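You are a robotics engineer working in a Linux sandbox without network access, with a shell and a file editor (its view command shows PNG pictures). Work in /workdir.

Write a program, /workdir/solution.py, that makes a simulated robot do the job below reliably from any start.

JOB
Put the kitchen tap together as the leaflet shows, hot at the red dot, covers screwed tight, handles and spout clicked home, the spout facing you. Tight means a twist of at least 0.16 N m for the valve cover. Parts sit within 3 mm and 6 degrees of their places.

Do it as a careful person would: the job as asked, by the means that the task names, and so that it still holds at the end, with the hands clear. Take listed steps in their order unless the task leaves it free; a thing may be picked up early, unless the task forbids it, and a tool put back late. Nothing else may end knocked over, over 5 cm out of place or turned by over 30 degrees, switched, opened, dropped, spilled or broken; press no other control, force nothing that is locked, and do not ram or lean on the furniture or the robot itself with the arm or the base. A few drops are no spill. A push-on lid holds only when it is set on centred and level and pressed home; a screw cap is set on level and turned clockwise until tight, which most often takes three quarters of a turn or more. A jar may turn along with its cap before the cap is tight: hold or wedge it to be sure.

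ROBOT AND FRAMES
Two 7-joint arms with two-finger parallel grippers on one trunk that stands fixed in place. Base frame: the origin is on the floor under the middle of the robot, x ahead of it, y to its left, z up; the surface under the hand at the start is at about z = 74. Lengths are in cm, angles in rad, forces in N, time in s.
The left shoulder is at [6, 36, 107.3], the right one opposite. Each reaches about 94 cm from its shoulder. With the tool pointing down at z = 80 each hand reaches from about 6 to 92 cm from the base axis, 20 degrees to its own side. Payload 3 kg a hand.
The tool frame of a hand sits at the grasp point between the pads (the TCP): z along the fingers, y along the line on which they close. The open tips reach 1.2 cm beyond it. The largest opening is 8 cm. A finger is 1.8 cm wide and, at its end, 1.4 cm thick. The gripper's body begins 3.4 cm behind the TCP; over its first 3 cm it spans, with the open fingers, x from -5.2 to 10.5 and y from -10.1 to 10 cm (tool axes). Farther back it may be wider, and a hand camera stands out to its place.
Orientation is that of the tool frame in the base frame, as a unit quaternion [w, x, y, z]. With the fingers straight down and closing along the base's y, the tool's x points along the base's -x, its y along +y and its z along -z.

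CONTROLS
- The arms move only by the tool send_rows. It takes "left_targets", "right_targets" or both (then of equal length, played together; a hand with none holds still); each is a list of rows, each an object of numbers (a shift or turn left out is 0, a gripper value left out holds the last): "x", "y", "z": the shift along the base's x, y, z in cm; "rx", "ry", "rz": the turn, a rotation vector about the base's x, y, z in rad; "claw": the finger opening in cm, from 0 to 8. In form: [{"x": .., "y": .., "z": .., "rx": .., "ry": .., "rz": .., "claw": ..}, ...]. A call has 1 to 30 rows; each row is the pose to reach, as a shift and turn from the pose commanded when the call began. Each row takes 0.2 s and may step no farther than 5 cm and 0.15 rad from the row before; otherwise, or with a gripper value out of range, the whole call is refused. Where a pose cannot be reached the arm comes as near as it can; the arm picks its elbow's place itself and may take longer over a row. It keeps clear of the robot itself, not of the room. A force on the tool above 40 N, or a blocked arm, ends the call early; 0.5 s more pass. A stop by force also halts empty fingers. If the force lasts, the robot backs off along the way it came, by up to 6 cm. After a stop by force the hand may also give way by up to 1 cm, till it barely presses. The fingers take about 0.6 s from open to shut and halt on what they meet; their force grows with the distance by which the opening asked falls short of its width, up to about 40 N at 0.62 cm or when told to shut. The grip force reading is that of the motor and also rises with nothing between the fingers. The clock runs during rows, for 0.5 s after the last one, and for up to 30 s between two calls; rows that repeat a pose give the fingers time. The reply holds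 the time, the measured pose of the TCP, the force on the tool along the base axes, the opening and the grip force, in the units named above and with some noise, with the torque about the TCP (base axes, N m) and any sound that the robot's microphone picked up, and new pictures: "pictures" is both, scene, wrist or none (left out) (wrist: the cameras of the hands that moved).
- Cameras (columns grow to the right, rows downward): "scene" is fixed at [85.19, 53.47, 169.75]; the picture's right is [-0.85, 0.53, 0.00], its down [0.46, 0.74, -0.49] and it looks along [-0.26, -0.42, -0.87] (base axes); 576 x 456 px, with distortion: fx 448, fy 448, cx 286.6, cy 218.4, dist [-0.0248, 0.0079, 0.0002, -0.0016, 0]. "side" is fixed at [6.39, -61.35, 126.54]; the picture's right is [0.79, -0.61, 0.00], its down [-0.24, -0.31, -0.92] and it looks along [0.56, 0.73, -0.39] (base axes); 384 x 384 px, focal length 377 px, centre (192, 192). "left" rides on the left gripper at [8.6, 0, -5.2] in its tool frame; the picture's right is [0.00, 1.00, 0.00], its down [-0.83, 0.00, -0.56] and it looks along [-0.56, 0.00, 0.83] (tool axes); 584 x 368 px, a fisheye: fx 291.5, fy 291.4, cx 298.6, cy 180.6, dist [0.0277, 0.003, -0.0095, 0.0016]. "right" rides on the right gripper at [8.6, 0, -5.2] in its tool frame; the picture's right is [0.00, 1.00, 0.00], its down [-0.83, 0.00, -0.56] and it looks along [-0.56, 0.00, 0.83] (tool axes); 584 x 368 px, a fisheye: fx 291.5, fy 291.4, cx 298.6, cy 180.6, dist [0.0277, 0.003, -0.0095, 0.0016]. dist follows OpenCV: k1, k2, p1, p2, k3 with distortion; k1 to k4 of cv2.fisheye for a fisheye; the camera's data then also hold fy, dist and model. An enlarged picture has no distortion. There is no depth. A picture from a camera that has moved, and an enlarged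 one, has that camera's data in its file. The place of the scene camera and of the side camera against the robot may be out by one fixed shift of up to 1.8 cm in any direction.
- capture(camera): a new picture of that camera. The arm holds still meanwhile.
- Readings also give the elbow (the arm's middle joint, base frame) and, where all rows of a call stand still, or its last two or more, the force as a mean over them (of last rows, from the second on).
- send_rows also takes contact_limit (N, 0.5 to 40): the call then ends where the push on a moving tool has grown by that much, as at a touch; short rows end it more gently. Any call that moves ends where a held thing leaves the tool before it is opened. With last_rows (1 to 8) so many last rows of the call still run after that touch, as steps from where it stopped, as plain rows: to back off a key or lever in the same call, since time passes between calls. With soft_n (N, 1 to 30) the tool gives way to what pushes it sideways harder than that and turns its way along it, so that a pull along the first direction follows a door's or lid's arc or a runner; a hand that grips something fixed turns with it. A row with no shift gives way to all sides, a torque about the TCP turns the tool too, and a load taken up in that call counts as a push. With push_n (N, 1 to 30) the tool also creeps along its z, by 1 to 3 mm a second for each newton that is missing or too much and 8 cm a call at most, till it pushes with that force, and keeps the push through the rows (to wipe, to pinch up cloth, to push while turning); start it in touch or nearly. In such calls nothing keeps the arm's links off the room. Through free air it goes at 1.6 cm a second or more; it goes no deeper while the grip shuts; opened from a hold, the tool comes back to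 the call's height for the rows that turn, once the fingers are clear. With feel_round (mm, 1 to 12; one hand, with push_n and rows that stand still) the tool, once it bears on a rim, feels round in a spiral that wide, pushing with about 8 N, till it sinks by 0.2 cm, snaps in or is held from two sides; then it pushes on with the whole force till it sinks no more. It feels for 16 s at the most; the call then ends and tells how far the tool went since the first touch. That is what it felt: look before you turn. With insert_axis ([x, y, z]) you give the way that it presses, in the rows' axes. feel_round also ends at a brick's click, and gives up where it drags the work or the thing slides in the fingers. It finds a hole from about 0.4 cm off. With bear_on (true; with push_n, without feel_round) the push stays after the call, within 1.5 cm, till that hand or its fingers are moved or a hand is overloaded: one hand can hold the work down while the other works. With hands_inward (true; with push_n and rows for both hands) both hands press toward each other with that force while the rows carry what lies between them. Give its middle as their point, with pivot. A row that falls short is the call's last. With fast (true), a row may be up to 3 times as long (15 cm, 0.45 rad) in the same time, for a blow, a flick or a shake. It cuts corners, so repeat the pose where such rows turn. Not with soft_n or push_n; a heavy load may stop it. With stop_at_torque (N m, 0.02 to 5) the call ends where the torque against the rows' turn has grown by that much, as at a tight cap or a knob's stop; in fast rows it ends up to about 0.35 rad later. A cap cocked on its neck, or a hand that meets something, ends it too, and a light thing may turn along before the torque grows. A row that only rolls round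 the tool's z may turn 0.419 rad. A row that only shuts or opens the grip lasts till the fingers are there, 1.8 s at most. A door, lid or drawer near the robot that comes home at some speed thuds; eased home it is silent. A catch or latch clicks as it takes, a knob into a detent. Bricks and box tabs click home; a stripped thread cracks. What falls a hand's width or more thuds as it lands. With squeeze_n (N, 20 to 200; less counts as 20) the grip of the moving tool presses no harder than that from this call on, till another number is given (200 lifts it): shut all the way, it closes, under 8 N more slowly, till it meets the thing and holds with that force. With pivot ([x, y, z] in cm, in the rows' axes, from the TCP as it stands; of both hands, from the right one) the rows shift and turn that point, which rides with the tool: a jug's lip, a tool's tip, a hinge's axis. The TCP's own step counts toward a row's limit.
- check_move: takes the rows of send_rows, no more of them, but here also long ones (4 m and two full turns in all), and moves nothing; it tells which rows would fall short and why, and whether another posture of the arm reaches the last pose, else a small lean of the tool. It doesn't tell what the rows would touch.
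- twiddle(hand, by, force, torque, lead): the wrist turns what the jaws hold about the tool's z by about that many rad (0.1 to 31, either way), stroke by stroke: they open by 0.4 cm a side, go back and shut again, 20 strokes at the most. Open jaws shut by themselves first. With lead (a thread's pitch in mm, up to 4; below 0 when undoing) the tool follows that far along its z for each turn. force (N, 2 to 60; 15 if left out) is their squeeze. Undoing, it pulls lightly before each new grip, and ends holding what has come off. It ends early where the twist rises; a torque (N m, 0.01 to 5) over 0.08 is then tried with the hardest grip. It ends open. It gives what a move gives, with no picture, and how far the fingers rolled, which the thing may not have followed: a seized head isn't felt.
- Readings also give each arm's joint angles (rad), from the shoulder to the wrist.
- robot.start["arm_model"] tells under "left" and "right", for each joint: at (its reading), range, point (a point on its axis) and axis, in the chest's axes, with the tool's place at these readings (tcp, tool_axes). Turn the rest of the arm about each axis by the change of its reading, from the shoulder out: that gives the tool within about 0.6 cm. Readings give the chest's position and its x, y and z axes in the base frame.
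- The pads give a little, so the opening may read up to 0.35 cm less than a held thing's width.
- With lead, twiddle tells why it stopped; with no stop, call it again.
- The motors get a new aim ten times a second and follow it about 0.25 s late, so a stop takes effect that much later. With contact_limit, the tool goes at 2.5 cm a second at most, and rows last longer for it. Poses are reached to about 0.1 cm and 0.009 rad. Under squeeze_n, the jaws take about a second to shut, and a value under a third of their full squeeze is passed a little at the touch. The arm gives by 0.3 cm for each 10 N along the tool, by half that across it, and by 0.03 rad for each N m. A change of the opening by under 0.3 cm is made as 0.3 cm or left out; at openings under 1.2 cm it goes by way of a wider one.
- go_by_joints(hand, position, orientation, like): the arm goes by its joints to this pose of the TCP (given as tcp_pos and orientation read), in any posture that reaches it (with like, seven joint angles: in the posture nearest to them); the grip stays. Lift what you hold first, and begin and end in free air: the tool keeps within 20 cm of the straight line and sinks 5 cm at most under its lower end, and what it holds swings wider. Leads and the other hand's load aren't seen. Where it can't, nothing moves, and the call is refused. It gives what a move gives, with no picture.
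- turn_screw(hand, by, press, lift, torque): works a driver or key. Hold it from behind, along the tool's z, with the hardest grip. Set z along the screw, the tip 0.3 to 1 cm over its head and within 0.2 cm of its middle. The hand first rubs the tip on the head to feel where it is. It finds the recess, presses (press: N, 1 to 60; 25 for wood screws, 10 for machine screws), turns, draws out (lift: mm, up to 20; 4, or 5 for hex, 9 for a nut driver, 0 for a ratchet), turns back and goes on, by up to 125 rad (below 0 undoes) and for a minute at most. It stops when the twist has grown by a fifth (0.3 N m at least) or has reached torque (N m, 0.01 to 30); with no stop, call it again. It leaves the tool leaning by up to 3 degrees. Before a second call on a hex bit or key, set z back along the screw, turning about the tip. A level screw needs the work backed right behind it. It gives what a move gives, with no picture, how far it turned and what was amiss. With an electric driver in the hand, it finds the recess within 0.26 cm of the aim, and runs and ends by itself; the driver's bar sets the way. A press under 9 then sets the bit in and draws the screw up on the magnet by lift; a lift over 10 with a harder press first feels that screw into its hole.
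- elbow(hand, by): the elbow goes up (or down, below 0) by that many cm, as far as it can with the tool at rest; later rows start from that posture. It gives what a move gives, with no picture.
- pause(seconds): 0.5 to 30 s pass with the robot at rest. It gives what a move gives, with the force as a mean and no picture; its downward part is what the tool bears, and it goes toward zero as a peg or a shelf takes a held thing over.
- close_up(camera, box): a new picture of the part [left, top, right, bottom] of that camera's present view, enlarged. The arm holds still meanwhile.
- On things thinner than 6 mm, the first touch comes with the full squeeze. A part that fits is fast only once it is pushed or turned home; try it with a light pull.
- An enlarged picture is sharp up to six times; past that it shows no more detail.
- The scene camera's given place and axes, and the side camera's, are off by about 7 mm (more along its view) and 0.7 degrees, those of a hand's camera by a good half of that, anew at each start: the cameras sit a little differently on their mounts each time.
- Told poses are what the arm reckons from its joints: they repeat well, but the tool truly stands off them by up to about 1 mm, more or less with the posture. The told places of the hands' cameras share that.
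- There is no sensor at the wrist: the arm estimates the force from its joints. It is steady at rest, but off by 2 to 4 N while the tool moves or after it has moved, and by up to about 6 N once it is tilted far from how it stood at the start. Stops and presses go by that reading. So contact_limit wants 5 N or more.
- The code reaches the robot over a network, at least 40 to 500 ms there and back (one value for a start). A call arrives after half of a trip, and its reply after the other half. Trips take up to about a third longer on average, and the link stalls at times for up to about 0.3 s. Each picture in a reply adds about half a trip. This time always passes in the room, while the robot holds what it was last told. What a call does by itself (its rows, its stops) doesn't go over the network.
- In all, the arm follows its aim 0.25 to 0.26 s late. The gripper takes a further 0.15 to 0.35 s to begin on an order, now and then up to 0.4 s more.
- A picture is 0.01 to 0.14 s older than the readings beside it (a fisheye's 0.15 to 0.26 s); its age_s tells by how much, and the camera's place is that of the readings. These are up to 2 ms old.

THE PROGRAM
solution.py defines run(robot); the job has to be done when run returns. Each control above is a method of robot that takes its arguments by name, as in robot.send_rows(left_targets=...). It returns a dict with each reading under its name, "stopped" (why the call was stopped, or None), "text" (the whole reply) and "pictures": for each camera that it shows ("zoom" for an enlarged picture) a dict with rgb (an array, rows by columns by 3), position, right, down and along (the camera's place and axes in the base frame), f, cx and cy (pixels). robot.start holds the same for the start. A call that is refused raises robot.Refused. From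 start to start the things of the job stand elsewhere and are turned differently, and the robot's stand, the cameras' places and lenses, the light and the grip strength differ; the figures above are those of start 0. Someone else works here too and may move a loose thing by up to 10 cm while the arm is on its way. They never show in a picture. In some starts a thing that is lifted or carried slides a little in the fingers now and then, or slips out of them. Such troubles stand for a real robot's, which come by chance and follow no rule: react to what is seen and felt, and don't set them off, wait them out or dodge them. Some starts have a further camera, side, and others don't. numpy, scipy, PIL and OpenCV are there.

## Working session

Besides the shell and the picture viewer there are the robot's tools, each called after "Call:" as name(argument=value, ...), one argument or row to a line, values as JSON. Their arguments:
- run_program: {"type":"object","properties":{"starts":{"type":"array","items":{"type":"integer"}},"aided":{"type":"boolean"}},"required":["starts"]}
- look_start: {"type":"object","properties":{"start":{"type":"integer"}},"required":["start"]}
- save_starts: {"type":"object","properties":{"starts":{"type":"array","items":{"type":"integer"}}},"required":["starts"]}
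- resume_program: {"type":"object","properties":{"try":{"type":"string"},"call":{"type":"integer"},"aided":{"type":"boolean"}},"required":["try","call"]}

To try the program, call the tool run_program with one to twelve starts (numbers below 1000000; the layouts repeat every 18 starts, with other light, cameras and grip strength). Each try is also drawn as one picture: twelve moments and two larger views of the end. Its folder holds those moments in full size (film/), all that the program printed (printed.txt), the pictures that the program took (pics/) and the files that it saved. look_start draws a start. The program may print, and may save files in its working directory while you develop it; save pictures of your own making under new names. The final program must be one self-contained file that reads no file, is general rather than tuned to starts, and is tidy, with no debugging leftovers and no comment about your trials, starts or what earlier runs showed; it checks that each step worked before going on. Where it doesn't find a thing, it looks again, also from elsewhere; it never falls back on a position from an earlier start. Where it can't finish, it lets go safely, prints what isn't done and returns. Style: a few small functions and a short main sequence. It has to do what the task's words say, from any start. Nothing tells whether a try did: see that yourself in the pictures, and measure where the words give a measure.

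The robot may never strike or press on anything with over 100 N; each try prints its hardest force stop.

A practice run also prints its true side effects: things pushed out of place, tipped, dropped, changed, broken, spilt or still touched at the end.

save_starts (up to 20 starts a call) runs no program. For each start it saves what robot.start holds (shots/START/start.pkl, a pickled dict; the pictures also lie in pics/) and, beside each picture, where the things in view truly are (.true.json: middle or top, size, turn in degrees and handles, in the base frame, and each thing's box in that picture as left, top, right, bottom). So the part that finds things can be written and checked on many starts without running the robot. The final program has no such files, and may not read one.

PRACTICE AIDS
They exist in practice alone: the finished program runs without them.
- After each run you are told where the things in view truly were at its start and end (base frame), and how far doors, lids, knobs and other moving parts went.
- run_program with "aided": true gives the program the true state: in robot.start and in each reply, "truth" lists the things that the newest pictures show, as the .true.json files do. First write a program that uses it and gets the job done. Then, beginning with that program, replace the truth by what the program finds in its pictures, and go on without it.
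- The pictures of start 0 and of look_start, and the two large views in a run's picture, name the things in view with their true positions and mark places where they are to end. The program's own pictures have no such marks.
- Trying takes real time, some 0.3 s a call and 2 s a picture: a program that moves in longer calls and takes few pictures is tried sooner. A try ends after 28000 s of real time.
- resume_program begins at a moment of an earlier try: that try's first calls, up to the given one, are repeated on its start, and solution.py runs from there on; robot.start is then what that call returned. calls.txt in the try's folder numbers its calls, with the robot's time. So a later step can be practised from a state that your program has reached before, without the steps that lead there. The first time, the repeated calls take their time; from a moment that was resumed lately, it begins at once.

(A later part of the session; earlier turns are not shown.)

```bash
cd /workdir/dev; wc -l src/*.py; cat src/10_geometry.py src/20_parts.py
```

```text
  191 src/10_geometry.py
  135 src/20_parts.py
  250 src/30_vision.py
  169 src/40_arm.py
  257 src/50_bench.py
  198 src/60_plan.py
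  391 src/70_steps.py
 1591 total
"""Assemble the kitchen tap: valves, covers, handles, bush and spout, in the leaflet's order.

Lengths are in cm. A pose is a 4 x 4 matrix. A part's frame has its origin at the foot and z along its axis;
the tap's frame lies on the table under the middle socket, with x pointing away from the robot.
"""
from copy import copy
from dataclasses import dataclass
from functools import cached_property
from itertools import product

import cv2
import numpy as np
from scipy.optimize import least_squares
from scipy.spatial.transform import Rotation

TABLE = 74.0
X, Y, Z = np.eye(3)


class Trouble(Exception):
    """A step did not work, but may do so at another try."""


class Missing(Exception):
    """A thing that the job needs is nowhere to be seen."""


# ---------------------------------------------------------------- poses

def pose(at=(0, 0, 0), turn=(0, 0, 0)):
    T = np.eye(4)
    T[:3, :3], T[:3, 3] = cv2.Rodrigues(np.array(turn, float))[0], at
    return T


def spin(angle):
    return pose(turn=angle * Z)


def raised(T, height):
    return pose(height * Z) @ T


def apply(T, points):
    return np.asarray(points, float) @ T[:3, :3].T + T[:3, 3]


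def inv(T):
    return np.linalg.inv(T)


def rotvec(T):
    return Rotation.from_matrix(T[:3, :3]).as_rotvec()


def norm(v):
    return np.sqrt(np.einsum("...i,...i", v, v))


def cross(u, v):
    return u[[1, 2, 0]] * v[[2, 0, 1]] - u[[2, 0, 1]] * v[[1, 2, 0]]


def unit(v):
    return v / np.maximum(norm(v), 1e-9)[..., None]


def angle(u, v):
    return np.arccos(np.clip(u @ v, -1, 1))


def bearing(v):
    return np.arctan2(v[1], v[0])


def wrap(a):
    return (a + np.pi) % (2 * np.pi) - np.pi


def turns(n):
    return np.arange(n) * 2 * np.pi / n


def distance_to_segment(points, a, b):
    along = np.clip((points - a) @ (b - a) / ((b - a) @ (b - a)), 0, 1)
    return norm(points - a - np.outer(along, b - a))


# ---------------------------------------------------------------- shapes

@dataclass
class Rod:
    """A cylinder from a to b, wider at b by flare. rims names the ends that show; sides, whether its flanks do."""
    a: np.ndarray
    b: np.ndarray
    r: float
    bore: float = 0.0
    flare: float = 0.0
    rims: str = "ab"
    sides: bool = True

    @property
    def ends(self):
        return {"a": (self.a, self.r), "b": (self.b, self.r + self.flare)}

    def ring(self, centre, r, step=0.2):
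        axis = unit(self.b - self.a)
        u = unit(cross(axis, X if abs(axis[0]) < 0.9 else Y))
        t = turns(max(8, int(2 * np.pi * r / step)))[:, None]
        out = np.cos(t) * u + np.sin(t) * cross(axis, u)
        return centre + r * out, np.cross(axis, out)

    def surface(self):
        shares = np.linspace(0, 1, int(norm(self.b - self.a)) + 2)
        return np.vstack([self.ring(self.a + s * (self.b - self.a), self.r + s * self.flare, 0.7)[0] for s in shares])

    def hides(self, points, eye):
        """Which of the points lie in or behind this rod."""
        length = norm(self.b - self.a)
        axis, p, d = (self.b - self.a) / length, points - self.a, unit(eye - points)
        pz, dz = p @ axis, d @ axis + 1e-9
        p, d = p - np.outer(pz, axis), d - np.outer(dz, axis)
        dd = (d * d).sum(1) + 1e-9
        middle = -(p * d).sum(1) / dd
        core = self.r + min(self.flare, 0) - 0.03
        half = np.sqrt(np.maximum(middle ** 2 - ((p * p).sum(1) - core ** 2) / dd, 0))
        ends = np.sort([(0.02 - pz) / dz, (length - 0.02 - pz) / dz], axis=0)
        return np.maximum(np.maximum(middle - half, ends[0]), 0) < np.minimum(middle + half, ends[1])


def upright(r, z0, z1, x=0.0, y=0.0, **looks):
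    return Rod(np.array([x, y, z0]), np.array([x, y, z1]), r, **looks)


def line(a, b, step=0.2):
    """Points and tangents from a to b."""
    n = max(1, round(norm(b - a) / step))
    return a + np.outer((np.arange(n) + 0.5) / n, b - a), np.tile(unit(b - a), (n, 1))


def polygon(corners):
    corners = np.array(corners, float)
    return list(zip(corners, np.roll(corners, 1, axis=0)))


def rectangle(x, y, z=0.0):
    return polygon([(-x, -y, z), (x, -y, z), (x, y, z), (-x, y, z)])


def block(low, high, step=1.0):
    """Points on the faces of a box."""
    grid = np.array(list(product(*(np.linspace(a, b, int((b - a) / step) + 2) for a, b in zip(low, high)))))
    return grid[np.any((grid == low) | (grid == high), axis=1)]


class Shape:
    """A rigid thing made of rods and convex blocks, with further straight edges."""

    def __init__(self, rods=(), edges=(), blocks=()):
        self.rods = list(rods)
        self.pieces = [rod.surface() for rod in rods] + list(blocks)
        self.cloud = np.vstack(self.pieces)
        self.middle = (self.cloud.min(0) + self.cloud.max(0)) / 2
        self.radius = norm(self.cloud - self.middle).max()
        self.creases = [line(a, b) for a, b in edges]
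        for rod in rods:
            for centre, radius in map(rod.ends.get, rod.rims):
                self.creases += [rod.ring(centre, r) for r in (radius, rod.bore) if r]

    def behind(self, rods):
        """The same thing, partly hidden by further rods."""
        shape = copy(self)
        shape.rods = self.rods + rods
        return shape

    def outline(self, T, eye):
        """Points and tangents, in the thing's frame, of the edges that an eye sees with the thing at T."""
        eye, pieces = apply(inv(T), eye), list(self.creases)
        for rod in self.rods:
            axis = unit(rod.b - rod.a)
            across = cross(axis, eye - rod.a)
            ratio = rod.r / max(norm(across), 1e-6)
            if rod.sides and ratio < 0.3:
                side, near = unit(across), cross(unit(across), axis)
                for shift in (ratio * near + sign * np.sqrt(1 - ratio ** 2) * side for sign in (1, -1)):
                    pieces.append(line(*(centre + radius * shift for centre, radius in rod.ends.values())))
        points, tangents = (np.vstack(column) for column in zip(*pieces))
        seen = ~np.any([rod.hides(points, eye) for rod in self.rods], axis=0)
        return points[seen], tangents[seen]


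# ---------------------------------------------------------------- the things on the table

POST_Y, DOT_X, BOARD_TOP = 7.5, -4.1, 3.8
PLAIN = dict(rims="", sides=False)


def post(y):
    return [upright(1.9, 4.6, 9.8, y=y, rims="b", sides=False), upright(1.36, 9.8, 10.6, y=y, bore=1.03, rims="b")]


def tap_shape():
    rods = SOCKET.rods + [Rod(6.3 * Z - POST_Y * Y, 6.3 * Z + POST_Y * Y, 1.2, **PLAIN)]
    for y in (POST_Y, -POST_Y):
        dot = upright(0.7, BOARD_TOP - 0.1, BOARD_TOP, DOT_X, y, rims="b", sides=False)
        rods += post(y) + [dot, upright(2.6, BOARD_TOP, 4.6, y=y, **PLAIN)]
    return Shape(rods, rectangle(5.5, 13, BOARD_TOP), [block((-5.5, -13, 0), (5.5, 13, BOARD_TOP))])


def valve_shape(body):
    rods = [upright(1.1, 2.1, 3.0, **PLAIN), upright(0.95, 3.0, 3.13, rims="b", sides=False),
            upright(0.39, 3.13, 4.0, rims=""), *STEM.rods]
    lower, upper = ([apply(spin(a), [1.3, 0, z]) for a in turns(6)] for z in (2.1, 3.0))
    if body:
        rods += [upright(0.85, 0, 0.14, rims="a", sides=False), upright(0.98, 0.14, 2.1, rims="")]
    return Shape(rods, polygon(lower) + polygon(upper) + list(zip(lower, upper)))


def handle_shape():
    rods = [upright(1.1, 0, 1.7, bore=0.46, rims="a"), upright(1.1, 1.7, 2.84, rims="b", sides=False),
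            upright(0.92, 2.84, 3.2, rims="a", sides=False)]
    for out in (X, Y, -X, -Y):
        root, neck, knob, tip = (2.25 * Z + r * out for r in (1.1, 1.94, 2.49, 2.9))
        rods += [Rod(root, neck, 0.36, rims=""), Rod(neck, knob, 0.36, flare=0.16, rims=""),
                 Rod(knob, tip, 0.52, flare=-0.22, rims="b")]
    return Shape(rods)


def round_the_bend(a):
    """Takes the top of the spout's straight part along its bend by an angle."""
    return pose((-6, 0, 13), -a * Y) @ pose((6, 0, -13))


def spout_shape():
    bend = [apply(round_the_bend(a), 13 * Z) for a in np.linspace(0, np.pi, 11)]
    rods = SPIGOT.rods + [upright(1.1, 4, 13, rims=""), upright(1.1, 11.9, 13, x=-12, rims=""),
                          upright(1.25, 10.4, 11.9, x=-12)]
    return Shape(rods + [Rod(a, b, 1.1, rims="") for a, b in zip(bend, bend[1:])])


POST = Shape(post(0))
STEM = Shape([upright(0.39, 4.0, 5.86, rims=""), upright(0.39, 5.86, 6.1, flare=-0.13, rims="b")])
SOCKET = Shape([upright(2.0, 4.6, 9.8, bore=1.4, rims="b", sides=False)])
SPIGOT = Shape([upright(1.0, 0.25, 2.8, rims="a"), upright(0.8, 0, 0.25, rims="a", sides=False), upright(1.25, 2.8, 4)])
VALVE_HEAD = valve_shape(body=False)
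FLANGE = Shape([upright(1.7, 2, 2.9, bore=1.06, rims="b")])
TAP = tap_shape()
RACK = Shape(blocks=[block((-7.6, -2.9, 0), (7.6, 2.9, 1.4))])
LEDGES = {RACK: list(product((-5, 0, 5), [0], [1.4])), TAP: list(product((-3, 3), range(-10, 11, 5), [BOARD_TOP]))}
PAGE = pose((6.75, 0, 13.25), -1.1 * Y)
LEAFLET = Shape(blocks=[np.vstack([apply(PAGE, block((-14.9, -21, -0.1), (14.9, 21, 0), 1.4)),
                                   block((18, -21, 0), (19.3, 21, 10), 3)])])


@dataclass(eq=False)
class Kind:
    """A kind of part, how it is held, and how it sits in the tap."""
    name: str
    shape: Shape
    alike: int            # in how many turns about its axis it looks the same
    grip: float           # height over its foot at which the pads bear on it
    lead: float           # how far that place lies ahead of the tool's centre
    width: float          # opening of the jaws on it
    seat: float           # height of its foot over the table when it is home
    depth: float          # how far it sinks from the first possible touch until it is home
    rests: tuple          # tilts and rolls in which it may rest on the table
    jaws: float = 0.0     # direction in which the jaws close on it
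    bend: float = 0.0     # how far round its bend the jaws take it
    spares: tuple = ()    # further heights, leads and widths at which it can be held
    marks: tuple = ()     # radii and heights of rings on which it is red or blue
    clicks: bool = False  # whether it clicks home, turned a set way
    clarity: float = 0.9  # how much of its outline shows in a picture

    def on_table(self, tilt, roll):
        """Poses in which it touches the table with a tilt and a roll, turned every way."""
        T = pose(turn=tilt * X) @ spin(roll)
        T = raised(T, TABLE - apply(T, self.shape.cloud)[:, 2].min())
        return [spin(a) @ T for a in turns(24)[:24 // self.alike if np.sin(tilt) < 0.1 else 24]]


STANDING, HEAD_DOWN = (0, 0), (np.pi, 0)
ON_ONE_SPOKE = (0.84, np.pi / 12), (0.84, -np.pi / 12)
VALVE = Kind("valve", valve_shape(body=True), alike=6, grip=2.6, lead=0.9, width=2.2, seat=8.47, depth=2.13,
             rests=(STANDING, (1.49, np.pi / 6)), spares=((5.2, 0.5, 0.8),), marks=((0.7, 3.13), (0.99, 1.0)))
COVER = Kind("cover", Shape([upright(1.9, 0, 1.3, bore=1.45, rims="a"), upright(1.9, 1.3, 2.6, bore=0.51, rims="b")]),
             alike=24, grip=1.7, lead=0.3, width=3.75, seat=9.8, depth=4.3, rests=(STANDING, (np.pi / 2, 0), HEAD_DOWN))
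HANDLE = Kind("handle", handle_shape(), alike=4, grip=2.25, lead=0.15, width=2.7, seat=13.0, depth=1.5, clicks=True,
              rests=(STANDING, (1.065, np.pi / 4), HEAD_DOWN, *ON_ONE_SPOKE), jaws=np.pi / 4,
              spares=((0.65, 0.3, 2.2),), marks=((0.6, 3.2),), clarity=0.6)
BUSH = Kind("bush", Shape([upright(1.35, 0, 2, bore=1.06, rims="a"), upright(1.7, 2, 2.9, bore=1.06)]), alike=24,
            grip=2.45, lead=0.65, width=3.3, seat=7.8, depth=2.0, rests=(STANDING, (1.4, 0), HEAD_DOWN),
            spares=((0.8, 0.3, 2.7),))
SPOUT = Kind("spout", spout_shape(), alike=1, grip=13.0, lead=0.0, width=2.2, seat=7.82, depth=2.8, clicks=True,
             rests=((np.pi / 2, 0), (np.pi / 2, np.pi)), bend=0.4, clarity=0.5)
STEPS = [(VALVE, "hot"), (VALVE, "cold"), (COVER, "hot"), (COVER, "cold"), (HANDLE, "hot"), (HANDLE, "cold"),
         (BUSH, "middle"), (SPOUT, "middle")]


@dataclass(eq=False)
class Part:
    kind: Kind
    pose: np.ndarray
    colour: str = ""
    fast: bool = False

    @property
    def middle(self):
        return apply(self.pose, self.kind.shape.middle)

    @property
    def cloud(self):
        return apply(self.pose, self.kind.shape.cloud)

    @property
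    def floor(self):
        """Height over the table of what it rests on."""
        return self.cloud[:, 2].min() - TABLE

    @property
    def tilt(self):
        return angle(self.pose[:3, 2], Z)

    def overlaps(self, other):
        return norm(self.cloud[:, None] - other.cloud).min() < 0.6 and norm(self.cloud - other.middle).min() < 1.5
```

```bash
cd /workdir/dev; cat src/40_arm.py src/50_bench.py
```

```text
# ---------------------------------------------------------------- the arms

DOWN = pose(turn=np.pi * Y)                                      # tool pointing down, camera toward the robot
CAMERA = pose((8.6, 0, -5.2), -0.5966 * Y) @ spin(np.pi / 2)     # a hand's camera in its tool frame
BODY = [(-2.2, -10.1, -6, 2.2, 10.1, -3.4), (-3.3, -10.1, -10, 3.3, 10.1, -6),
        (-5.3, -1.8, -8.5, 11, 1.8, -4.5), (-4.8, -4.8, -29, 4.8, 4.8, -10)]
REACH, WRIST_TURN = 71.9, 2.86


def finger_boxes(opening):
    near = opening / 2
    sizes = ((near + 1.5, -0.6, 1.25), (near + 2.7, -3.4, -0.6))
    return [(-0.9, y0, z0, 0.9, y1, z1) for far, z0, z1 in sizes for y0, y1 in ((near, far), (-far, -near))]


def distance_to_boxes(points, boxes):
    boxes = np.array(boxes)
    outside = np.maximum(boxes[:, :3] - points[:, None], points[:, None] - boxes[:, 3:])
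    return norm(np.maximum(outside, 0)).min(initial=9)


def lowest(T, boxes):
    """Height over the table of the lowest corner of some boxes that ride with the tool."""
    return T[2, 3] - TABLE + (np.reshape(boxes, (-1, 2, 3)) * T[2, :3]).min(1).sum(1).min()


def viewpoint(point, distance, heading, slant):
    """Tool pose from which its camera looks at a point, slanting from straight down toward a heading."""
    return pose(point) @ spin(heading) @ pose(turn=(0.5966 - slant) * Y) @ DOWN @ pose(-apply(CAMERA, distance * Z))


def hover(T):
    """The pose, backed off from T, from which the hand's camera sees what lies at T."""
    return raised(T @ pose(-7 * Z), 2)


def rows_for(path, start):
    names = ("x", "y", "z", "rx", "ry", "rz")
    return [dict(zip(names, map(float, np.r_[T[:3, 3] - start[:3, 3], rotvec(T @ inv(start))]))) for T in path]


class Arm:
    """One arm with its gripper and camera. load is the part it holds, with its pose in the tool frame."""

    def __init__(self, robot, side):
        self.robot, self.side, self.sign = robot, side, 1 if side == "left" else -1
        self.shoulder = np.array([6, 36 * self.sign, 107.3])
        self.reply, self.lens = robot.start, robot.start["pictures"][side]
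        self.mount, self.table_tint, self.load = np.eye(4), None, None
        self.gape, self.clicks = 8.0, 0

    def reading(self, name):
        return self.reply[f"{self.side}_{name}"]

    @property
    def pose(self):
        return pose(self.reading("tcp_pos"), Rotation.from_quat(np.roll(self.reading("orientation"), -1)).as_rotvec())

    def heading(self, point):
        return bearing(point - self.shoulder)

    def wrist(self, T):
        """The middle of the wrist, and the direction in which the forearm bulges there."""
        behind, z = apply(T, -20.7 * Z), T[:3, 2]
        bulge = unit(cross(self.shoulder - behind + 30 * Z, z))
        return behind + 8.8 * cross(z, bulge), bulge

    def coordinates(self, T):
        """Position, tilt and turn of the tool; the turn is counted within the range of the last joint."""
        tilt = unit(cross(-Z, T[:3, 2])) * angle(-Z, T[:3, 2])
        middle = self.heading(apply(T, -20.7 * Z)) - 0.77 * self.sign
        return np.r_[T[:3, 3], tilt, middle + wrap(bearing((pose(turn=-tilt) @ T @ DOWN)[:, 0]) - middle)]

    def slack(self, T):
        """How far the arm is, at a pose, from full stretch (cm) and from the end of its last joint (rad)."""
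        twist = self.coordinates(T)[6] - self.heading(apply(T, -20.7 * Z)) + 0.77 * self.sign
        return REACH - norm(self.wrist(T)[0] - self.shoulder), WRIST_TURN - abs(twist)

    def reaches(self, T):
        stretch, twist = self.slack(T)
        return stretch > 0.6 and twist > 0.15

    def clearance(self, T, cloud, opening, load=None):
        """Least distance from the hand, the forearm and the load to the obstacles; the fingers may near the table."""
        local, (wrist, bulge) = apply(inv(T), cloud), self.wrist(T)
        near_body = local[(local[:, 2] < -0.2) & (np.abs(local[:, 0]) < 14.2) & (np.abs(local[:, 1]) < 13.3)]
        gaps = [distance_to_boxes(near_body, BODY), lowest(T, BODY),
                distance_to_boxes(local[norm(local) < 10.5], finger_boxes(opening))]
        forearm = wrist + 20 * unit(self.shoulder + 30 * Z - wrist)
        for end in (wrist, wrist + 8.5 * bulge):
            high = cloud[cloud[:, 2] > end[2] - 11]
            gaps += [end[2] - TABLE - 7, distance_to_segment(high, end, forearm).min(initial=20) - 7]
        if load:
            boxes = [np.r_[piece.min(0), piece.max(0)] for piece in load.kind.shape.pieces]
            local = apply(inv(load.pose), local)
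            near = norm(local - load.kind.shape.middle) < load.kind.shape.radius + 4
            gaps += [distance_to_boxes(local[near], boxes), lowest(T @ load.pose, boxes)]
        return min(gaps)

    def route(self, stops, step=4.0, turn=0.13):
        """Poses in short steps through the stops, turning the way that the wrist can."""
        path, stops = [], [self.coordinates(T) for T in stops]
        for a, b in zip(stops, stops[1:]):
            n = np.ceil(max(norm(b[:3] - a[:3]) / step, np.hypot(norm(b[3:6] - a[3:6]), b[6] - a[6]) / turn))
            path += [pose(c[:3], c[3:6]) @ spin(c[6]) @ DOWN for c in np.linspace(a, b, int(n) + 1)[1:]]
        return path

    def can_follow(self, stops):
        path = self.route([self.pose] + stops, step=30, turn=0.8)[:30]
        try:
            answer = self.robot.check_move(**{f"{self.side}_targets": rows_for(path, self.pose)})
        except self.robot.Refused:
            return True
        return f"{self.side} hand would fall short" not in answer

    def send(self, rows, **options):
        """Play rows; returns why the call was stopped, if it was."""
        self.reply = self.robot.send_rows(**{f"{self.side}_targets": rows}, **options)
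        self.clicks += "snap" in self.reply["text"]
        if self.load and ("left the tool" in (self.reply["stopped"] or "") or self.reading("opening") < 0.4):
            name, self.load = self.load.kind.name, None
            raise Trouble(f"the {name} slipped out of the fingers")
        return self.reply["stopped"]

    def follow(self, path, **options):
        for i in range(0, len(path), 20):
            stopped = self.send(rows_for(path[i:i + 20], self.pose), **options)
            if stopped:
                return stopped
        return None

    def move(self, *stops, step=4.0, **options):
        """Move through free air and come to rest."""
        stopped = self.follow(self.route([self.pose, *stops], step) + [stops[-1]] * 2, **options)
        if stopped or norm(self.pose[:3, 3] - stops[-1][:3, 3]) > 1:
            raise Trouble(f"the {self.side} arm {'met something' if stopped else 'fell short'}")

    def back_off(self):
        """Draw the hand up and back, as far as it will go."""
        self.follow(self.route([self.pose, raised(self.pose, 3), hover(self.pose)], step=1.5))

    def lift_elbow(self):
        """Bring the elbow back up if it has swung out to a side, where it could meet a wall."""
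        sideways = unit(cross(Z, self.wrist(self.pose)[0] - self.shoulder))
        if abs((self.reading("elbow") - self.shoulder) @ sideways) > 9:
            self.reply = self.robot.elbow(hand=self.side, by=30)

    def open(self, gape):
        self.gape, self.load = gape, None
        self.send([{"claw": float(gape)}])

    def shut(self):
        self.send([{"claw": 0.0}])

    def capture(self):
        return Picture(self.robot.capture(camera=self.side)["pictures"][self.side], self.mount)

    def look(self, point, radius):
        """An enlarged picture of a ball round a point."""
        view = Picture(self.lens)
        view.pose = self.pose @ CAMERA @ self.mount
        centre, half = view.project(point), max(radius * view.scale(point), 24)
        low, high = (np.clip(centre + d, 0, view.rgb.shape[1::-1]).astype(int) for d in (-half, half))
        if (high - low).min() < 12:
            raise Trouble(f"the {self.side} camera cannot see the place")
        reply = self.robot.close_up(camera=self.side, box=[*map(int, low), *map(int, high)])
        return Picture(reply["pictures"]["zoom"], self.mount)


# ---------------------------------------------------------------- the bench: what is where

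WORK_AREA = np.array([(28, -62), (100, 66)])
# For each round of looking: the points looked at (y for the left arm), distance, heading off the arm's own, slant.
ROUNDS = [[((58, 22), 46, 0, 0.45), ((78, 20), 42, 0, 0.3), ((94, 16), 46, 0.15, 0.6)],
          [((48, 12), 36, -0.9, 0.4), ((84, 4), 34, -0.7, 0.3), ((84, 38), 36, 0, 0.45), ((54, 44), 38, -0.6, 0.4)],
          [((42, 30), 40, -2.4, 0.4), ((68, 0), 32, -1.6, 0.45), ((76, 18), 34, -2.6, 0.2), ((70, 50), 38, 0.8, 0.4)]]


def in_work_area(points):
    return np.all((points[..., :2] > WORK_AREA[0]) & (points[..., :2] < WORK_AREA[1]), axis=-1)


def poses_on_table(xs, ys, yaws):
    return np.array([pose((x, y, TABLE), yaw * Z) for x, y, yaw in product(xs, ys, yaws)])


def landmarks(y):
    """The dot, the post's mouth and the middle socket's mouth, in the tap's frame."""
    return np.array([(DOT_X, y, BOARD_TOP), (0, y, 10.6), (0, 0, 9.8)])


def sight_tap(picture, T, reach):
    """The pose near T at which the tap suits one picture, whatever the error in the camera's place."""
    along = picture.pose[:3, 2]
    T = search(picture, TAP, [pose(k * reach * along) @ T for k in np.linspace(-0.9, 0.9, 9)], reach, along, 0.12)[0]
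    return refine([picture], TAP, T, (0.3, 0.3, 0.3, 0.01, 0.01, 0.02), reaches=(0.25, 0.12, 0.06, 0.04))[1]


class Bench:
    """The two arms and what they know of the table."""

    def __init__(self, robot):
        self.robot, self.arms = robot, [Arm(robot, "left"), Arm(robot, "right")]
        self.fixed, self.loose, self.fitted, self.post_y, self.tried = {}, [], {}, {}, []

    @property
    def tap(self):
        return self.fixed[TAP]

    def other(self, arm):
        return self.arms[arm is self.arms[0]]

    def seat(self, kind, place):
        return self.tap @ pose((0, self.post_y[place], kind.seat))

    def forget(self, part):
        self.loose = [other for other in self.loose if other is not part]

    def tries_at(self, T):
        return sum(np.allclose(T, other, atol=0.2) for other in self.tried)

    def obstacles(self, without=None, hand=None):
        """Points on all that is known to be on the table, and on one hand."""
        parts = [part for part in [*self.loose, *self.fitted.values()] if part is not without]
        things = [*self.fixed.items(), *((part.kind.shape, part.pose) for part in parts)]
        clouds = [np.empty((0, 3))] + [apply(T, shape.cloud) for shape, T in things]
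        if hand:
            clouds += [apply(hand.pose, block(box[:3], box[3:], 2.5)) for box in BODY + finger_boxes(8)]
            if hand.load:
                clouds.append(apply(hand.pose @ hand.load.pose, hand.load.kind.shape.cloud))
        return np.vstack(clouds)

    def travel(self, arm, goal):
        """Take an arm to a pose, no higher over the things than it needs to."""
        cloud = self.obstacles(hand=self.other(arm))

        def room(T):
            return arm.clearance(T, cloud, arm.reading("opening"), arm.load)

        if room(arm.pose) < 0.5:
            arm.back_off()
        needed = np.clip(min(room(arm.pose), room(goal)) - 0.2, 0.2, 2.0)
        for height in (TABLE, 88, 94, 98, 103, 109, 116):
            stops = [raised(T, max(0, height - T[2, 3])) for T in (arm.pose, goal)] + [goal]
            if all(room(T) > needed for T in arm.route([arm.pose] + stops, step=2.5, turn=0.2)):
                arm.move(*stops)
                return arm.lift_elbow()
        raise Trouble(f"there is no free way for the {arm.side} arm")

    def park(self, arm):
        goal = pose((38, 50 * arm.sign, 108)) @ DOWN
        if norm(arm.pose[:3, 3] - goal[:3, 3]) > 2:
            self.travel(arm, goal)

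    def can_follow(self, arm, stops):
        self.park(self.other(arm))
        return arm.can_follow(stops)

    def aim(self, arm, point, distance, heading, slant):
        """Turn an arm's camera on a point, as nearly from the given side and slant as there is room for."""
        cloud = self.obstacles(hand=self.other(arm))
        changes = sorted(product(np.arange(-6, 7) * 0.25, (0, 0.15, -0.15, 0.3, -0.3, 0.45), (0, 6, 12)),
                         key=lambda c: abs(c[0]) + 2 * abs(c[1]) + 0.1 * c[2])
        for turn, tilt, back in changes:
            T = viewpoint(point, distance + back, heading + turn, slant + tilt)
            if arm.reaches(T) and arm.clearance(T, cloud, arm.reading("opening")) > 3:
                return self.travel(arm, T)
        raise Trouble(f"the {arm.side} camera finds no place to look from")

    def stations(self, number):
        """Take the arms through a round of looking; yields the arm at each place."""
        for arm in self.arms:
            self.park(self.other(arm))
            for (x, y), distance, turn, slant in ROUNDS[number % len(ROUNDS)]:
                point = np.array([x, y * arm.sign, TABLE])
                self.aim(arm, point, distance, arm.heading(point) + turn * arm.sign, slant)
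                yield arm

    def measure(self):
        """Find the tap, the rack and the leaflet, and calibrate both cameras on the tap."""
        taken = []
        for number in range(len(ROUNDS)):
            for arm in self.stations(number):
                picture = arm.capture()
                if arm.table_tint is None:
                    arm.table_tint = np.median(picture.tint[:FINGER_ROW][in_work_area(picture.ground())[:FINGER_ROW]])
                taken.append((arm, picture, picture.things(arm.table_tint)))
            self.fixed = {}
            self.find_fixtures([view[1:] for view in taken])
            if TAP in self.fixed:
                break
        else:
            raise Trouble("the tap's body was not found")
        self.calibrate()
        for arm, picture, _ in taken:
            picture.pose = picture.told @ arm.mount
        self.find_fixtures([view[1:] for view in taken])

    def find_fixtures(self, views):
        def look_for(shape, frame, size, xs, ys, enough):
            if shape in self.fixed:
                grid = self.fixed[shape][None]
            else:
                grid = poses_on_table(np.arange(*xs, 2), np.arange(*ys, 2), np.linspace(-0.6, 0.6, 7))
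            score, T = place_outline(views, frame, size, grid)
            if score > enough:
                self.fixed[shape] = T

        if TAP not in self.fixed:
            look_for(TAP, pose(1.9 * Z), (6, 13.5), (45, 88), (-30, 36), 0.6)
        if TAP in self.fixed:
            look_for(RACK, pose(Z), (7.7, 3), (45, 92), (-50, 56), 0.6)
            look_for(LEAFLET, PAGE, (14.9, 21), (self.tap[0, 3] + 12, 108), (-30, 40), 0.3)

    def picture_tap(self, arm):
        """Enlarged pictures of both posts from several sides, each with the post's y."""
        taken = []
        for distance, turn, slant in ((38, 0, 0.4), (22, 1.2, 0.55), (20, 0, 0.6), (22, -1.2, 0.55), (28, -2.5, 0.3)):
            centre = apply(self.tap, 8 * Z)
            self.aim(arm, centre, distance, arm.heading(centre) + turn * arm.sign, slant)
            if not taken:
                picture, guesses = arm.look(centre, 15), [self.tap @ spin(a) for a in np.arange(-0.15, 0.16, 0.03)]
                T = search(picture, TAP, guesses, 3, cell=0.25)[0]
                self.fixed[TAP] = refine([picture], TAP, T, ON_TABLE, reaches=(0.5, 0.25, 0.12))[1]
            taken += [(arm, arm.look(apply(self.tap, [-1, 0.8 * y, 8]), 6.5), y) for y in (POST_Y, -POST_Y)]
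        return taken

    def calibrate(self):
        """Solve for the tap's pose and for how each camera sits on its hand; see which post is the hot one."""
        taken = []
        for arm in self.arms:
            self.park(self.other(arm))
            taken += self.picture_tap(arm)
        guess, x = self.tap, np.zeros(15)

        def misses(x):
            self.fixed[TAP] = guess @ pose((x[12], x[13], 0), x[14] * Z)
            for arm, (shift, turn) in zip(self.arms, x[:12].reshape(2, 2, 3)):
                arm.mount = pose(0.6 * shift, 0.01 * turn)
            rows = [0.3 * x[:12]]
            for (arm, picture, y), pixels in zip(taken, sightings):
                picture.pose, points = picture.told @ arm.mount, apply(self.tap, landmarks(y))
                rows.append((picture.project(points) - pixels).ravel() / picture.scale(points[1]) / 0.03)
            return np.concatenate(rows)

        for reach in (1.8, 0.4):
            sightings = [picture.project(apply(sight_tap(picture, self.tap, reach), landmarks(y)))
                         for _, picture, y in taken]
            x = least_squares(misses, x, loss="soft_l1").x
            if np.median(np.abs(misses(x))) > 6:
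                raise Trouble("the pictures of the tap do not agree with each other")
        red_side = np.sign(sum(y * (picture.colours(pixels)[0, 0] @ [1, 0, -1])
                               for (_, picture, y), pixels in zip(taken, sightings)))
        self.post_y = {"hot": POST_Y * red_side, "cold": -POST_Y * red_side, "middle": 0.0}

    def fixtures_in(self, picture, margin):
        things = [*self.fixed.items(), *((part.kind.shape, part.pose) for part in self.fitted.values())]
        return np.any([picture.mask(shape, T, margin) for shape, T in things], axis=0)

    def things_in(self, picture, arm):
        return picture.things(arm.table_tint) & ~self.fixtures_in(picture, 0.3)

    def scan(self, arm, near=None):
        """Bring the list of loose parts up to date with what an arm's camera shows (near a point, if one is given)."""
        picture = arm.capture()
        ground = picture.ground()
        in_view = in_work_area(ground) & (norm(ground - picture.eye) < 70)
        in_view[FINGER_ROW:] = in_view[:2] = False
        clear = in_view & ~self.fixtures_in(picture, 0.5)
        things = picture.things(arm.table_tint) & clear
        for part in self.loose:
            place = picture.mask(part.kind.shape, part.pose)
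            in_plain_view = (clear & place).sum() > 0.7 * place.sum() > 0 and unit(picture.eye - part.middle)[2] > 0.7
            bare = in_plain_view and (things & place).sum() < 0.15 * place.sum()
            if bare and agreement(picture, part.kind.shape, part.pose, 0.1, 0.3)[0] < 0.3:
                self.forget(part)
            else:
                things &= ~picture.mask(part.kind.shape, part.pose, 0.8)
        count, labels = cv2.connectedComponents(cv2.dilate(things.astype(np.uint8), np.ones((5, 5), np.uint8)))
        for label in sorted(range(1, count), key=lambda label: -(labels == label).sum()):
            points = picture.meet(np.argwhere(things & (labels == label))[:, ::-1], (TABLE + 1.8) * Z)
            if len(points) and len(points) > picture.scale(points[0]) ** 2 and in_view[labels == label].mean() > 0.97:
                (x, y), radius = cv2.minEnclosingCircle(points[:, :2].astype(np.float32))
                centre = np.array([x, y, TABLE + 1.8])
                if radius < 14 and (near is None or norm(centre - near) < 14 + radius):
                    part = self.identify(arm, centre, radius)
                    if part:
                        self.loose = [other for other in self.loose if not part.overlaps(other)] + [part]
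                        things &= ~picture.mask(part.kind.shape, part.pose, 0.8)

    def identify(self, arm, centre, radius):
        """The part that a blob is, if any."""
        picture = arm.look(centre, max(radius + 3, 5.5))
        kinds, reach = ([SPOUT], 4) if radius > 6 else ([VALVE, COVER, HANDLE, BUSH], 2)
        score, part = recognise(picture, self.things_in(picture, arm), picture.project(centre), kinds, reach)
        return part if score > 0.55 else None

    def look_over(self, arm):
        """Scan the table under an arm's hand, from further sides while a part is not accounted for."""
        point = np.r_[arm.pose[:2, 3], TABLE]
        for turn in (0, 1.1, -1.1):
            self.aim(arm, point, 32, arm.heading(point) + turn * arm.sign, 0.3)
            self.scan(arm)
            if len(self.loose) + len(self.fitted) >= len(STEPS):
                break

    def look_on_ledges(self, kind):
        """Look for a part on top of the rack and of the tap's board, where its colour does not give it away."""
        for shape in filter(self.fixed.__contains__, LEDGES):
            spots, pictures = apply(self.fixed[shape], LEDGES[shape]), []
            point = spots.mean(0)
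            arm = self.arms[int(point[1] < 0)]
            self.park(self.other(arm))
            for turn in (0, 1.1, -1.1):
                self.aim(arm, point, 30, arm.heading(point) + turn * arm.sign, 0.3)
                pictures.append(arm.look(point, shape.radius + 2))
            score, T = find_by_outline(pictures, kind, spots)
            if score > 0.58 * kind.clarity:
                self.loose.append(Part(kind, T, max(colour_of(picture, kind, T) for picture in pictures)))
                break

    def survey(self, number=0):
        for arm in self.stations(number):
            self.scan(arm)
```

```bash
cd /workdir/dev; cat src/60_plan.py
```

```text
# ---------------------------------------------------------------- choosing an arm and a grip

GAPE = 1.4  # how much wider than a part the jaws open round it
PITCHES = [pose(turn=a * Y) for a in turns(72)]


def in_tap(T):
    return T[2, 3] > TABLE + 6


def spans(part, spare):
    """Where the jaws may close on a part: frames with y along their line, each with a lead and the width there.

    The spare ones serve only to move it about on the table.
    """
    kind, lying = part.kind, np.sin(part.tilt) > 0.35 and part.kind is not HANDLE
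    level = bearing(cross(Z, part.pose[:3, 2]) @ part.pose[:3, :3])
    for a in level + turns(2) if lying else kind.jaws + turns({VALVE: 12, SPOUT: 2}.get(kind, kind.alike)):
        corners = 0.4 if kind is VALVE and abs(np.sin(3 * a)) > 0.7 else 0
        for height, lead, width in [(kind.grip, kind.lead, kind.width + corners), *kind.spares * spare]:
            yield part.pose @ round_the_bend(kind.bend) @ pose(height * Z, (a - np.pi / 2) * Z), lead, width
    if spare and lying and kind in (VALVE, COVER, BUSH):
        for a in bearing(part.pose[:3, 2]) + np.pi / 2 + turns(2):
            yield pose(part.middle, a * Z), 0.2, 2 * kind.shape.middle[2]


def grips(part, spare=False):
    """Tool poses that hold a part and are otherwise clear of it and of the table, each with the part's width."""
    for (across, lead, width), pitch in product(spans(part, spare), PITCHES):
        T = across @ pitch @ DOWN @ pose(-lead * Z)
        if angle(T[:3, 2], -Z) < (1.1 if in_tap(part.pose) else 0.9):
            T = raised(T, max(0, part.floor + 0.1 - lowest(T, finger_boxes(width + GAPE))))
            cloud = apply(inv(T), part.cloud)
            if distance_to_boxes(cloud, BODY) > 0.3 and distance_to_boxes(cloud, finger_boxes(width + 0.6)) > 0:
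                yield T, width


def straddles(part):
    """Tool poses with a finger low down on each side of a part, however it lies, each with its width there."""
    for yaw, shift, pitch in product(turns(24), (0, 0.7, -0.7, 1.4, -1.4), np.linspace(-0.8, 0.8, 9)):
        T = pose(part.middle, yaw * Z) @ pose(shift * X, pitch * Y) @ DOWN
        T = raised(T, part.floor + 0.3 - lowest(T, finger_boxes(8)))
        cloud = apply(inv(T), part.cloud)
        between = cloud[np.abs(cloud[:, 0]) < 1.2, 1]
        if len(between) > 8 and np.ptp(between) + GAPE < 8 and distance_to_boxes(cloud, BODY) > 0.3:
            yield T @ pose((between.min() + between.max()) / 2 * Y), np.ptp(between)


class Judge:
    """Rates tool poses among obstacles: 0 is ideal, infinity impossible."""

    def __init__(self, cloud):
        self.cloud, self.known = cloud, {}

    def __call__(self, arm, T, opening, short=0.0):
        key = (arm.side, (np.round(T, 2) + 0.0).tobytes(), opening, short)
            self.known[key] = self.rate(arm, T, opening, short)

    def rate(self, arm, T, opening, short):
        """The hand has to get from its hovering pose to within a height, short, of T."""
        if not (arm.reaches(T) and arm.reaches(hover(T)) and arm.reaches(raised(T, 4.5))):
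            return np.inf
        room = np.inf
        for P in (raised(T, short), raised(T, 3), T @ pose(-3.5 * Z), hover(T)):
            room = min(room, arm.clearance(P, self.cloud, opening))
            if room < 0.25:
                return np.inf
        stretch, twist = arm.slack(T)
        others = self.cloud[norm(self.cloud - T[:3, 3]) > 3]
        hidden = distance_to_segment(others, T[:3, 3], (hover(T) @ CAMERA)[:3, 3]).min() < 1.5
        return (4 * angle(T[:3, 2], -Z) ** 2 + 0.15 * max(0, 5 - stretch) + max(0, 0.8 - twist) - 0.05 * twist
                + 2 * max(0, 1.3 - room) ** 2 + hidden)

    def putting(self, arm, goal, load, width):
        """Rates bringing a held part to a goal; one that does not click may be let go before it is quite home."""
        T = goal @ inv(load.pose)
        if load.kind is not SPOUT and angle(T[:3, 2], -Z) > 1.08:
            return np.inf
        return self(arm, T, width + GAPE, 0.4 * load.kind.depth * (in_tap(goal) and not load.kind.clicks))


@dataclass
class Carry:
    """An arm takes a part, which is so wide there, with its tool at take, and brings it to goal."""
    cost: float
    arm: Arm
    part: Part
    take: np.ndarray
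    width: float
    goal: np.ndarray


def carries(bench, judge, part, goals):
    """The ways of bringing a part to one of the goals, best first."""
    found = []
    for arm, (take, width) in product(bench.arms, grips(part, spare=not any(map(in_tap, goals)))):
        cost, load = judge(arm, take, width + GAPE), Part(part.kind, inv(take) @ part.pose)
        if cost < np.inf:
            cost += min(abs(width - part.kind.width), 1) + bench.tries_at(take)
            costs = [cost + judge.putting(arm, goal, load, width) for goal in goals]
            found += [Carry(costs[i], arm, part, take, width, goals[i]) for i in np.argsort(costs)[:2]]
    return sorted((carry for carry in found if carry.cost < np.inf), key=lambda carry: carry.cost)


def first_possible(bench, options):
    """The first of some carries that the robot says it can follow."""
    for carry in options[:30]:
        put = carry.goal @ inv(carry.part.pose) @ carry.take
        if bench.can_follow(carry.arm, [hover(carry.take), carry.take, hover(carry.take), hover(put), put]):
            return carry
    return None


def free_places(bench, part, rests, height=0.0):
    """Poses for a part, with the given tilts and rolls, at the roomiest place that both arms reach."""
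    cloud, shape = bench.obstacles(without=part)[:, :2], part.kind.shape
    spot = max(np.array(list(product(range(42, 61, 3), range(-30, 31, 3)))),
               key=lambda spot: min(norm(cloud - spot).min(), shape.radius + 14) - 0.1 * norm(spot - (51, 0)))
    poses = [T for rest in rests for T in part.kind.on_table(*rest)]
    return [pose(np.r_[spot - apply(T, shape.middle)[:2], height]) @ T for T in poses]


def present_rests(part):
    """The tilts and rolls in which a part would rest without being turned over."""
    tilt = min((tilt for tilt, _ in part.kind.rests), key=lambda tilt: abs(tilt - part.tilt))
    return [rest for rest in part.kind.rests if rest[0] == tilt]


def alike(kind, poses):
    return [T @ spin(a) for T in poses for a in turns(kind.alike)]


def plan_carry(bench, part, seat):
    """The best carry of a part: to its seat, or else to a place on the table from which it gets there more easily."""
    kind, judge = part.kind, Judge(bench.obstacles(without=part))
    stages = [alike(kind, [seat])]
    if STANDING in kind.rests:
        stages.append(alike(kind, free_places(bench, part, [STANDING])))
    if part.tilt > 2.4:
        stages = [free_places(bench, part, [(1.66, kind.rests[1][1])], 0.6)]
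    for goals in stages:
        carry = first_possible(bench, carries(bench, judge, part, goals))
        if carry:
            return carry
    places = free_places(bench, part, present_rests(part))
    handy = [T for T in places if any(carries(bench, judge, Part(kind, T), goals) for goals in stages)]
    return first_possible(bench, carries(bench, judge, part, alike(kind, handy) if part.tilt > 2.4 else handy))


def plan_nudge(bench, part):
    """An arm, a part that cannot be picked as it lies, and a tool pose and width at which to squeeze it."""
    judge = Judge(bench.obstacles(without=part))
    options = [(judge(arm, T, width + GAPE) + 0.3 * width + norm(T[:2, 3] - part.middle[:2]) + 2 * bench.tries_at(T),
                arm, T, width) for arm, (T, width) in product(bench.arms, straddles(part))]
    for cost, arm, T, width in sorted(options, key=lambda option: option[0])[:30]:
        if cost < np.inf and bench.can_follow(arm, [hover(T), T]):
            return arm, part, T, width
    return None


def plan_clearing(bench, part):
    """A carry that takes a neighbour out of the way of a part."""
    for other in sorted(bench.loose, key=lambda other: norm(other.cloud - part.middle).min()):
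        if other is not part and norm(other.cloud - part.middle).min() < 13:
            judge, places = Judge(bench.obstacles(without=other)), free_places(bench, other, present_rests(other))
            carry = first_possible(bench, carries(bench, judge, other, places))
            if carry:
                return carry
    return None


def plan_return(bench, arm):
    """Where to put a held part back on the table: the usual way up if the hand can do that, or else as it is held."""
    part, judge, up = arm.load, Judge(bench.obstacles()), -arm.load.pose[2, :3]

    def cost(goal):
        return judge.putting(arm, goal, part, arm.gape - GAPE)

    for rest in (part.kind.rests[0], (angle(up, Z), np.arctan2(up[0], up[1]))):
        goal = min(alike(part.kind, free_places(bench, part, [rest])), key=cost)
        if cost(goal) < np.inf:
            return goal
    raise Trouble(f"there is no place to put the {part.kind.name} down")


def plan_touch(bench, part, poses, opening):
    """The best arm, and the best of some tool poses, for working on a part in the tap."""
    judge = Judge(bench.obstacles(without=part))
    options = [(arm, T) for arm in bench.arms for T in poses if judge(arm, T, opening) < np.inf]
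    options.sort(key=lambda item: judge(*item, opening) + 0.01 * norm(item[0].pose - item[1]).sum())
    for arm, T in options[:30]:
        if bench.can_follow(arm, [hover(T), T]):
            return arm, T
    raise Trouble(f"no hand gets at the {part.kind.name}")
```

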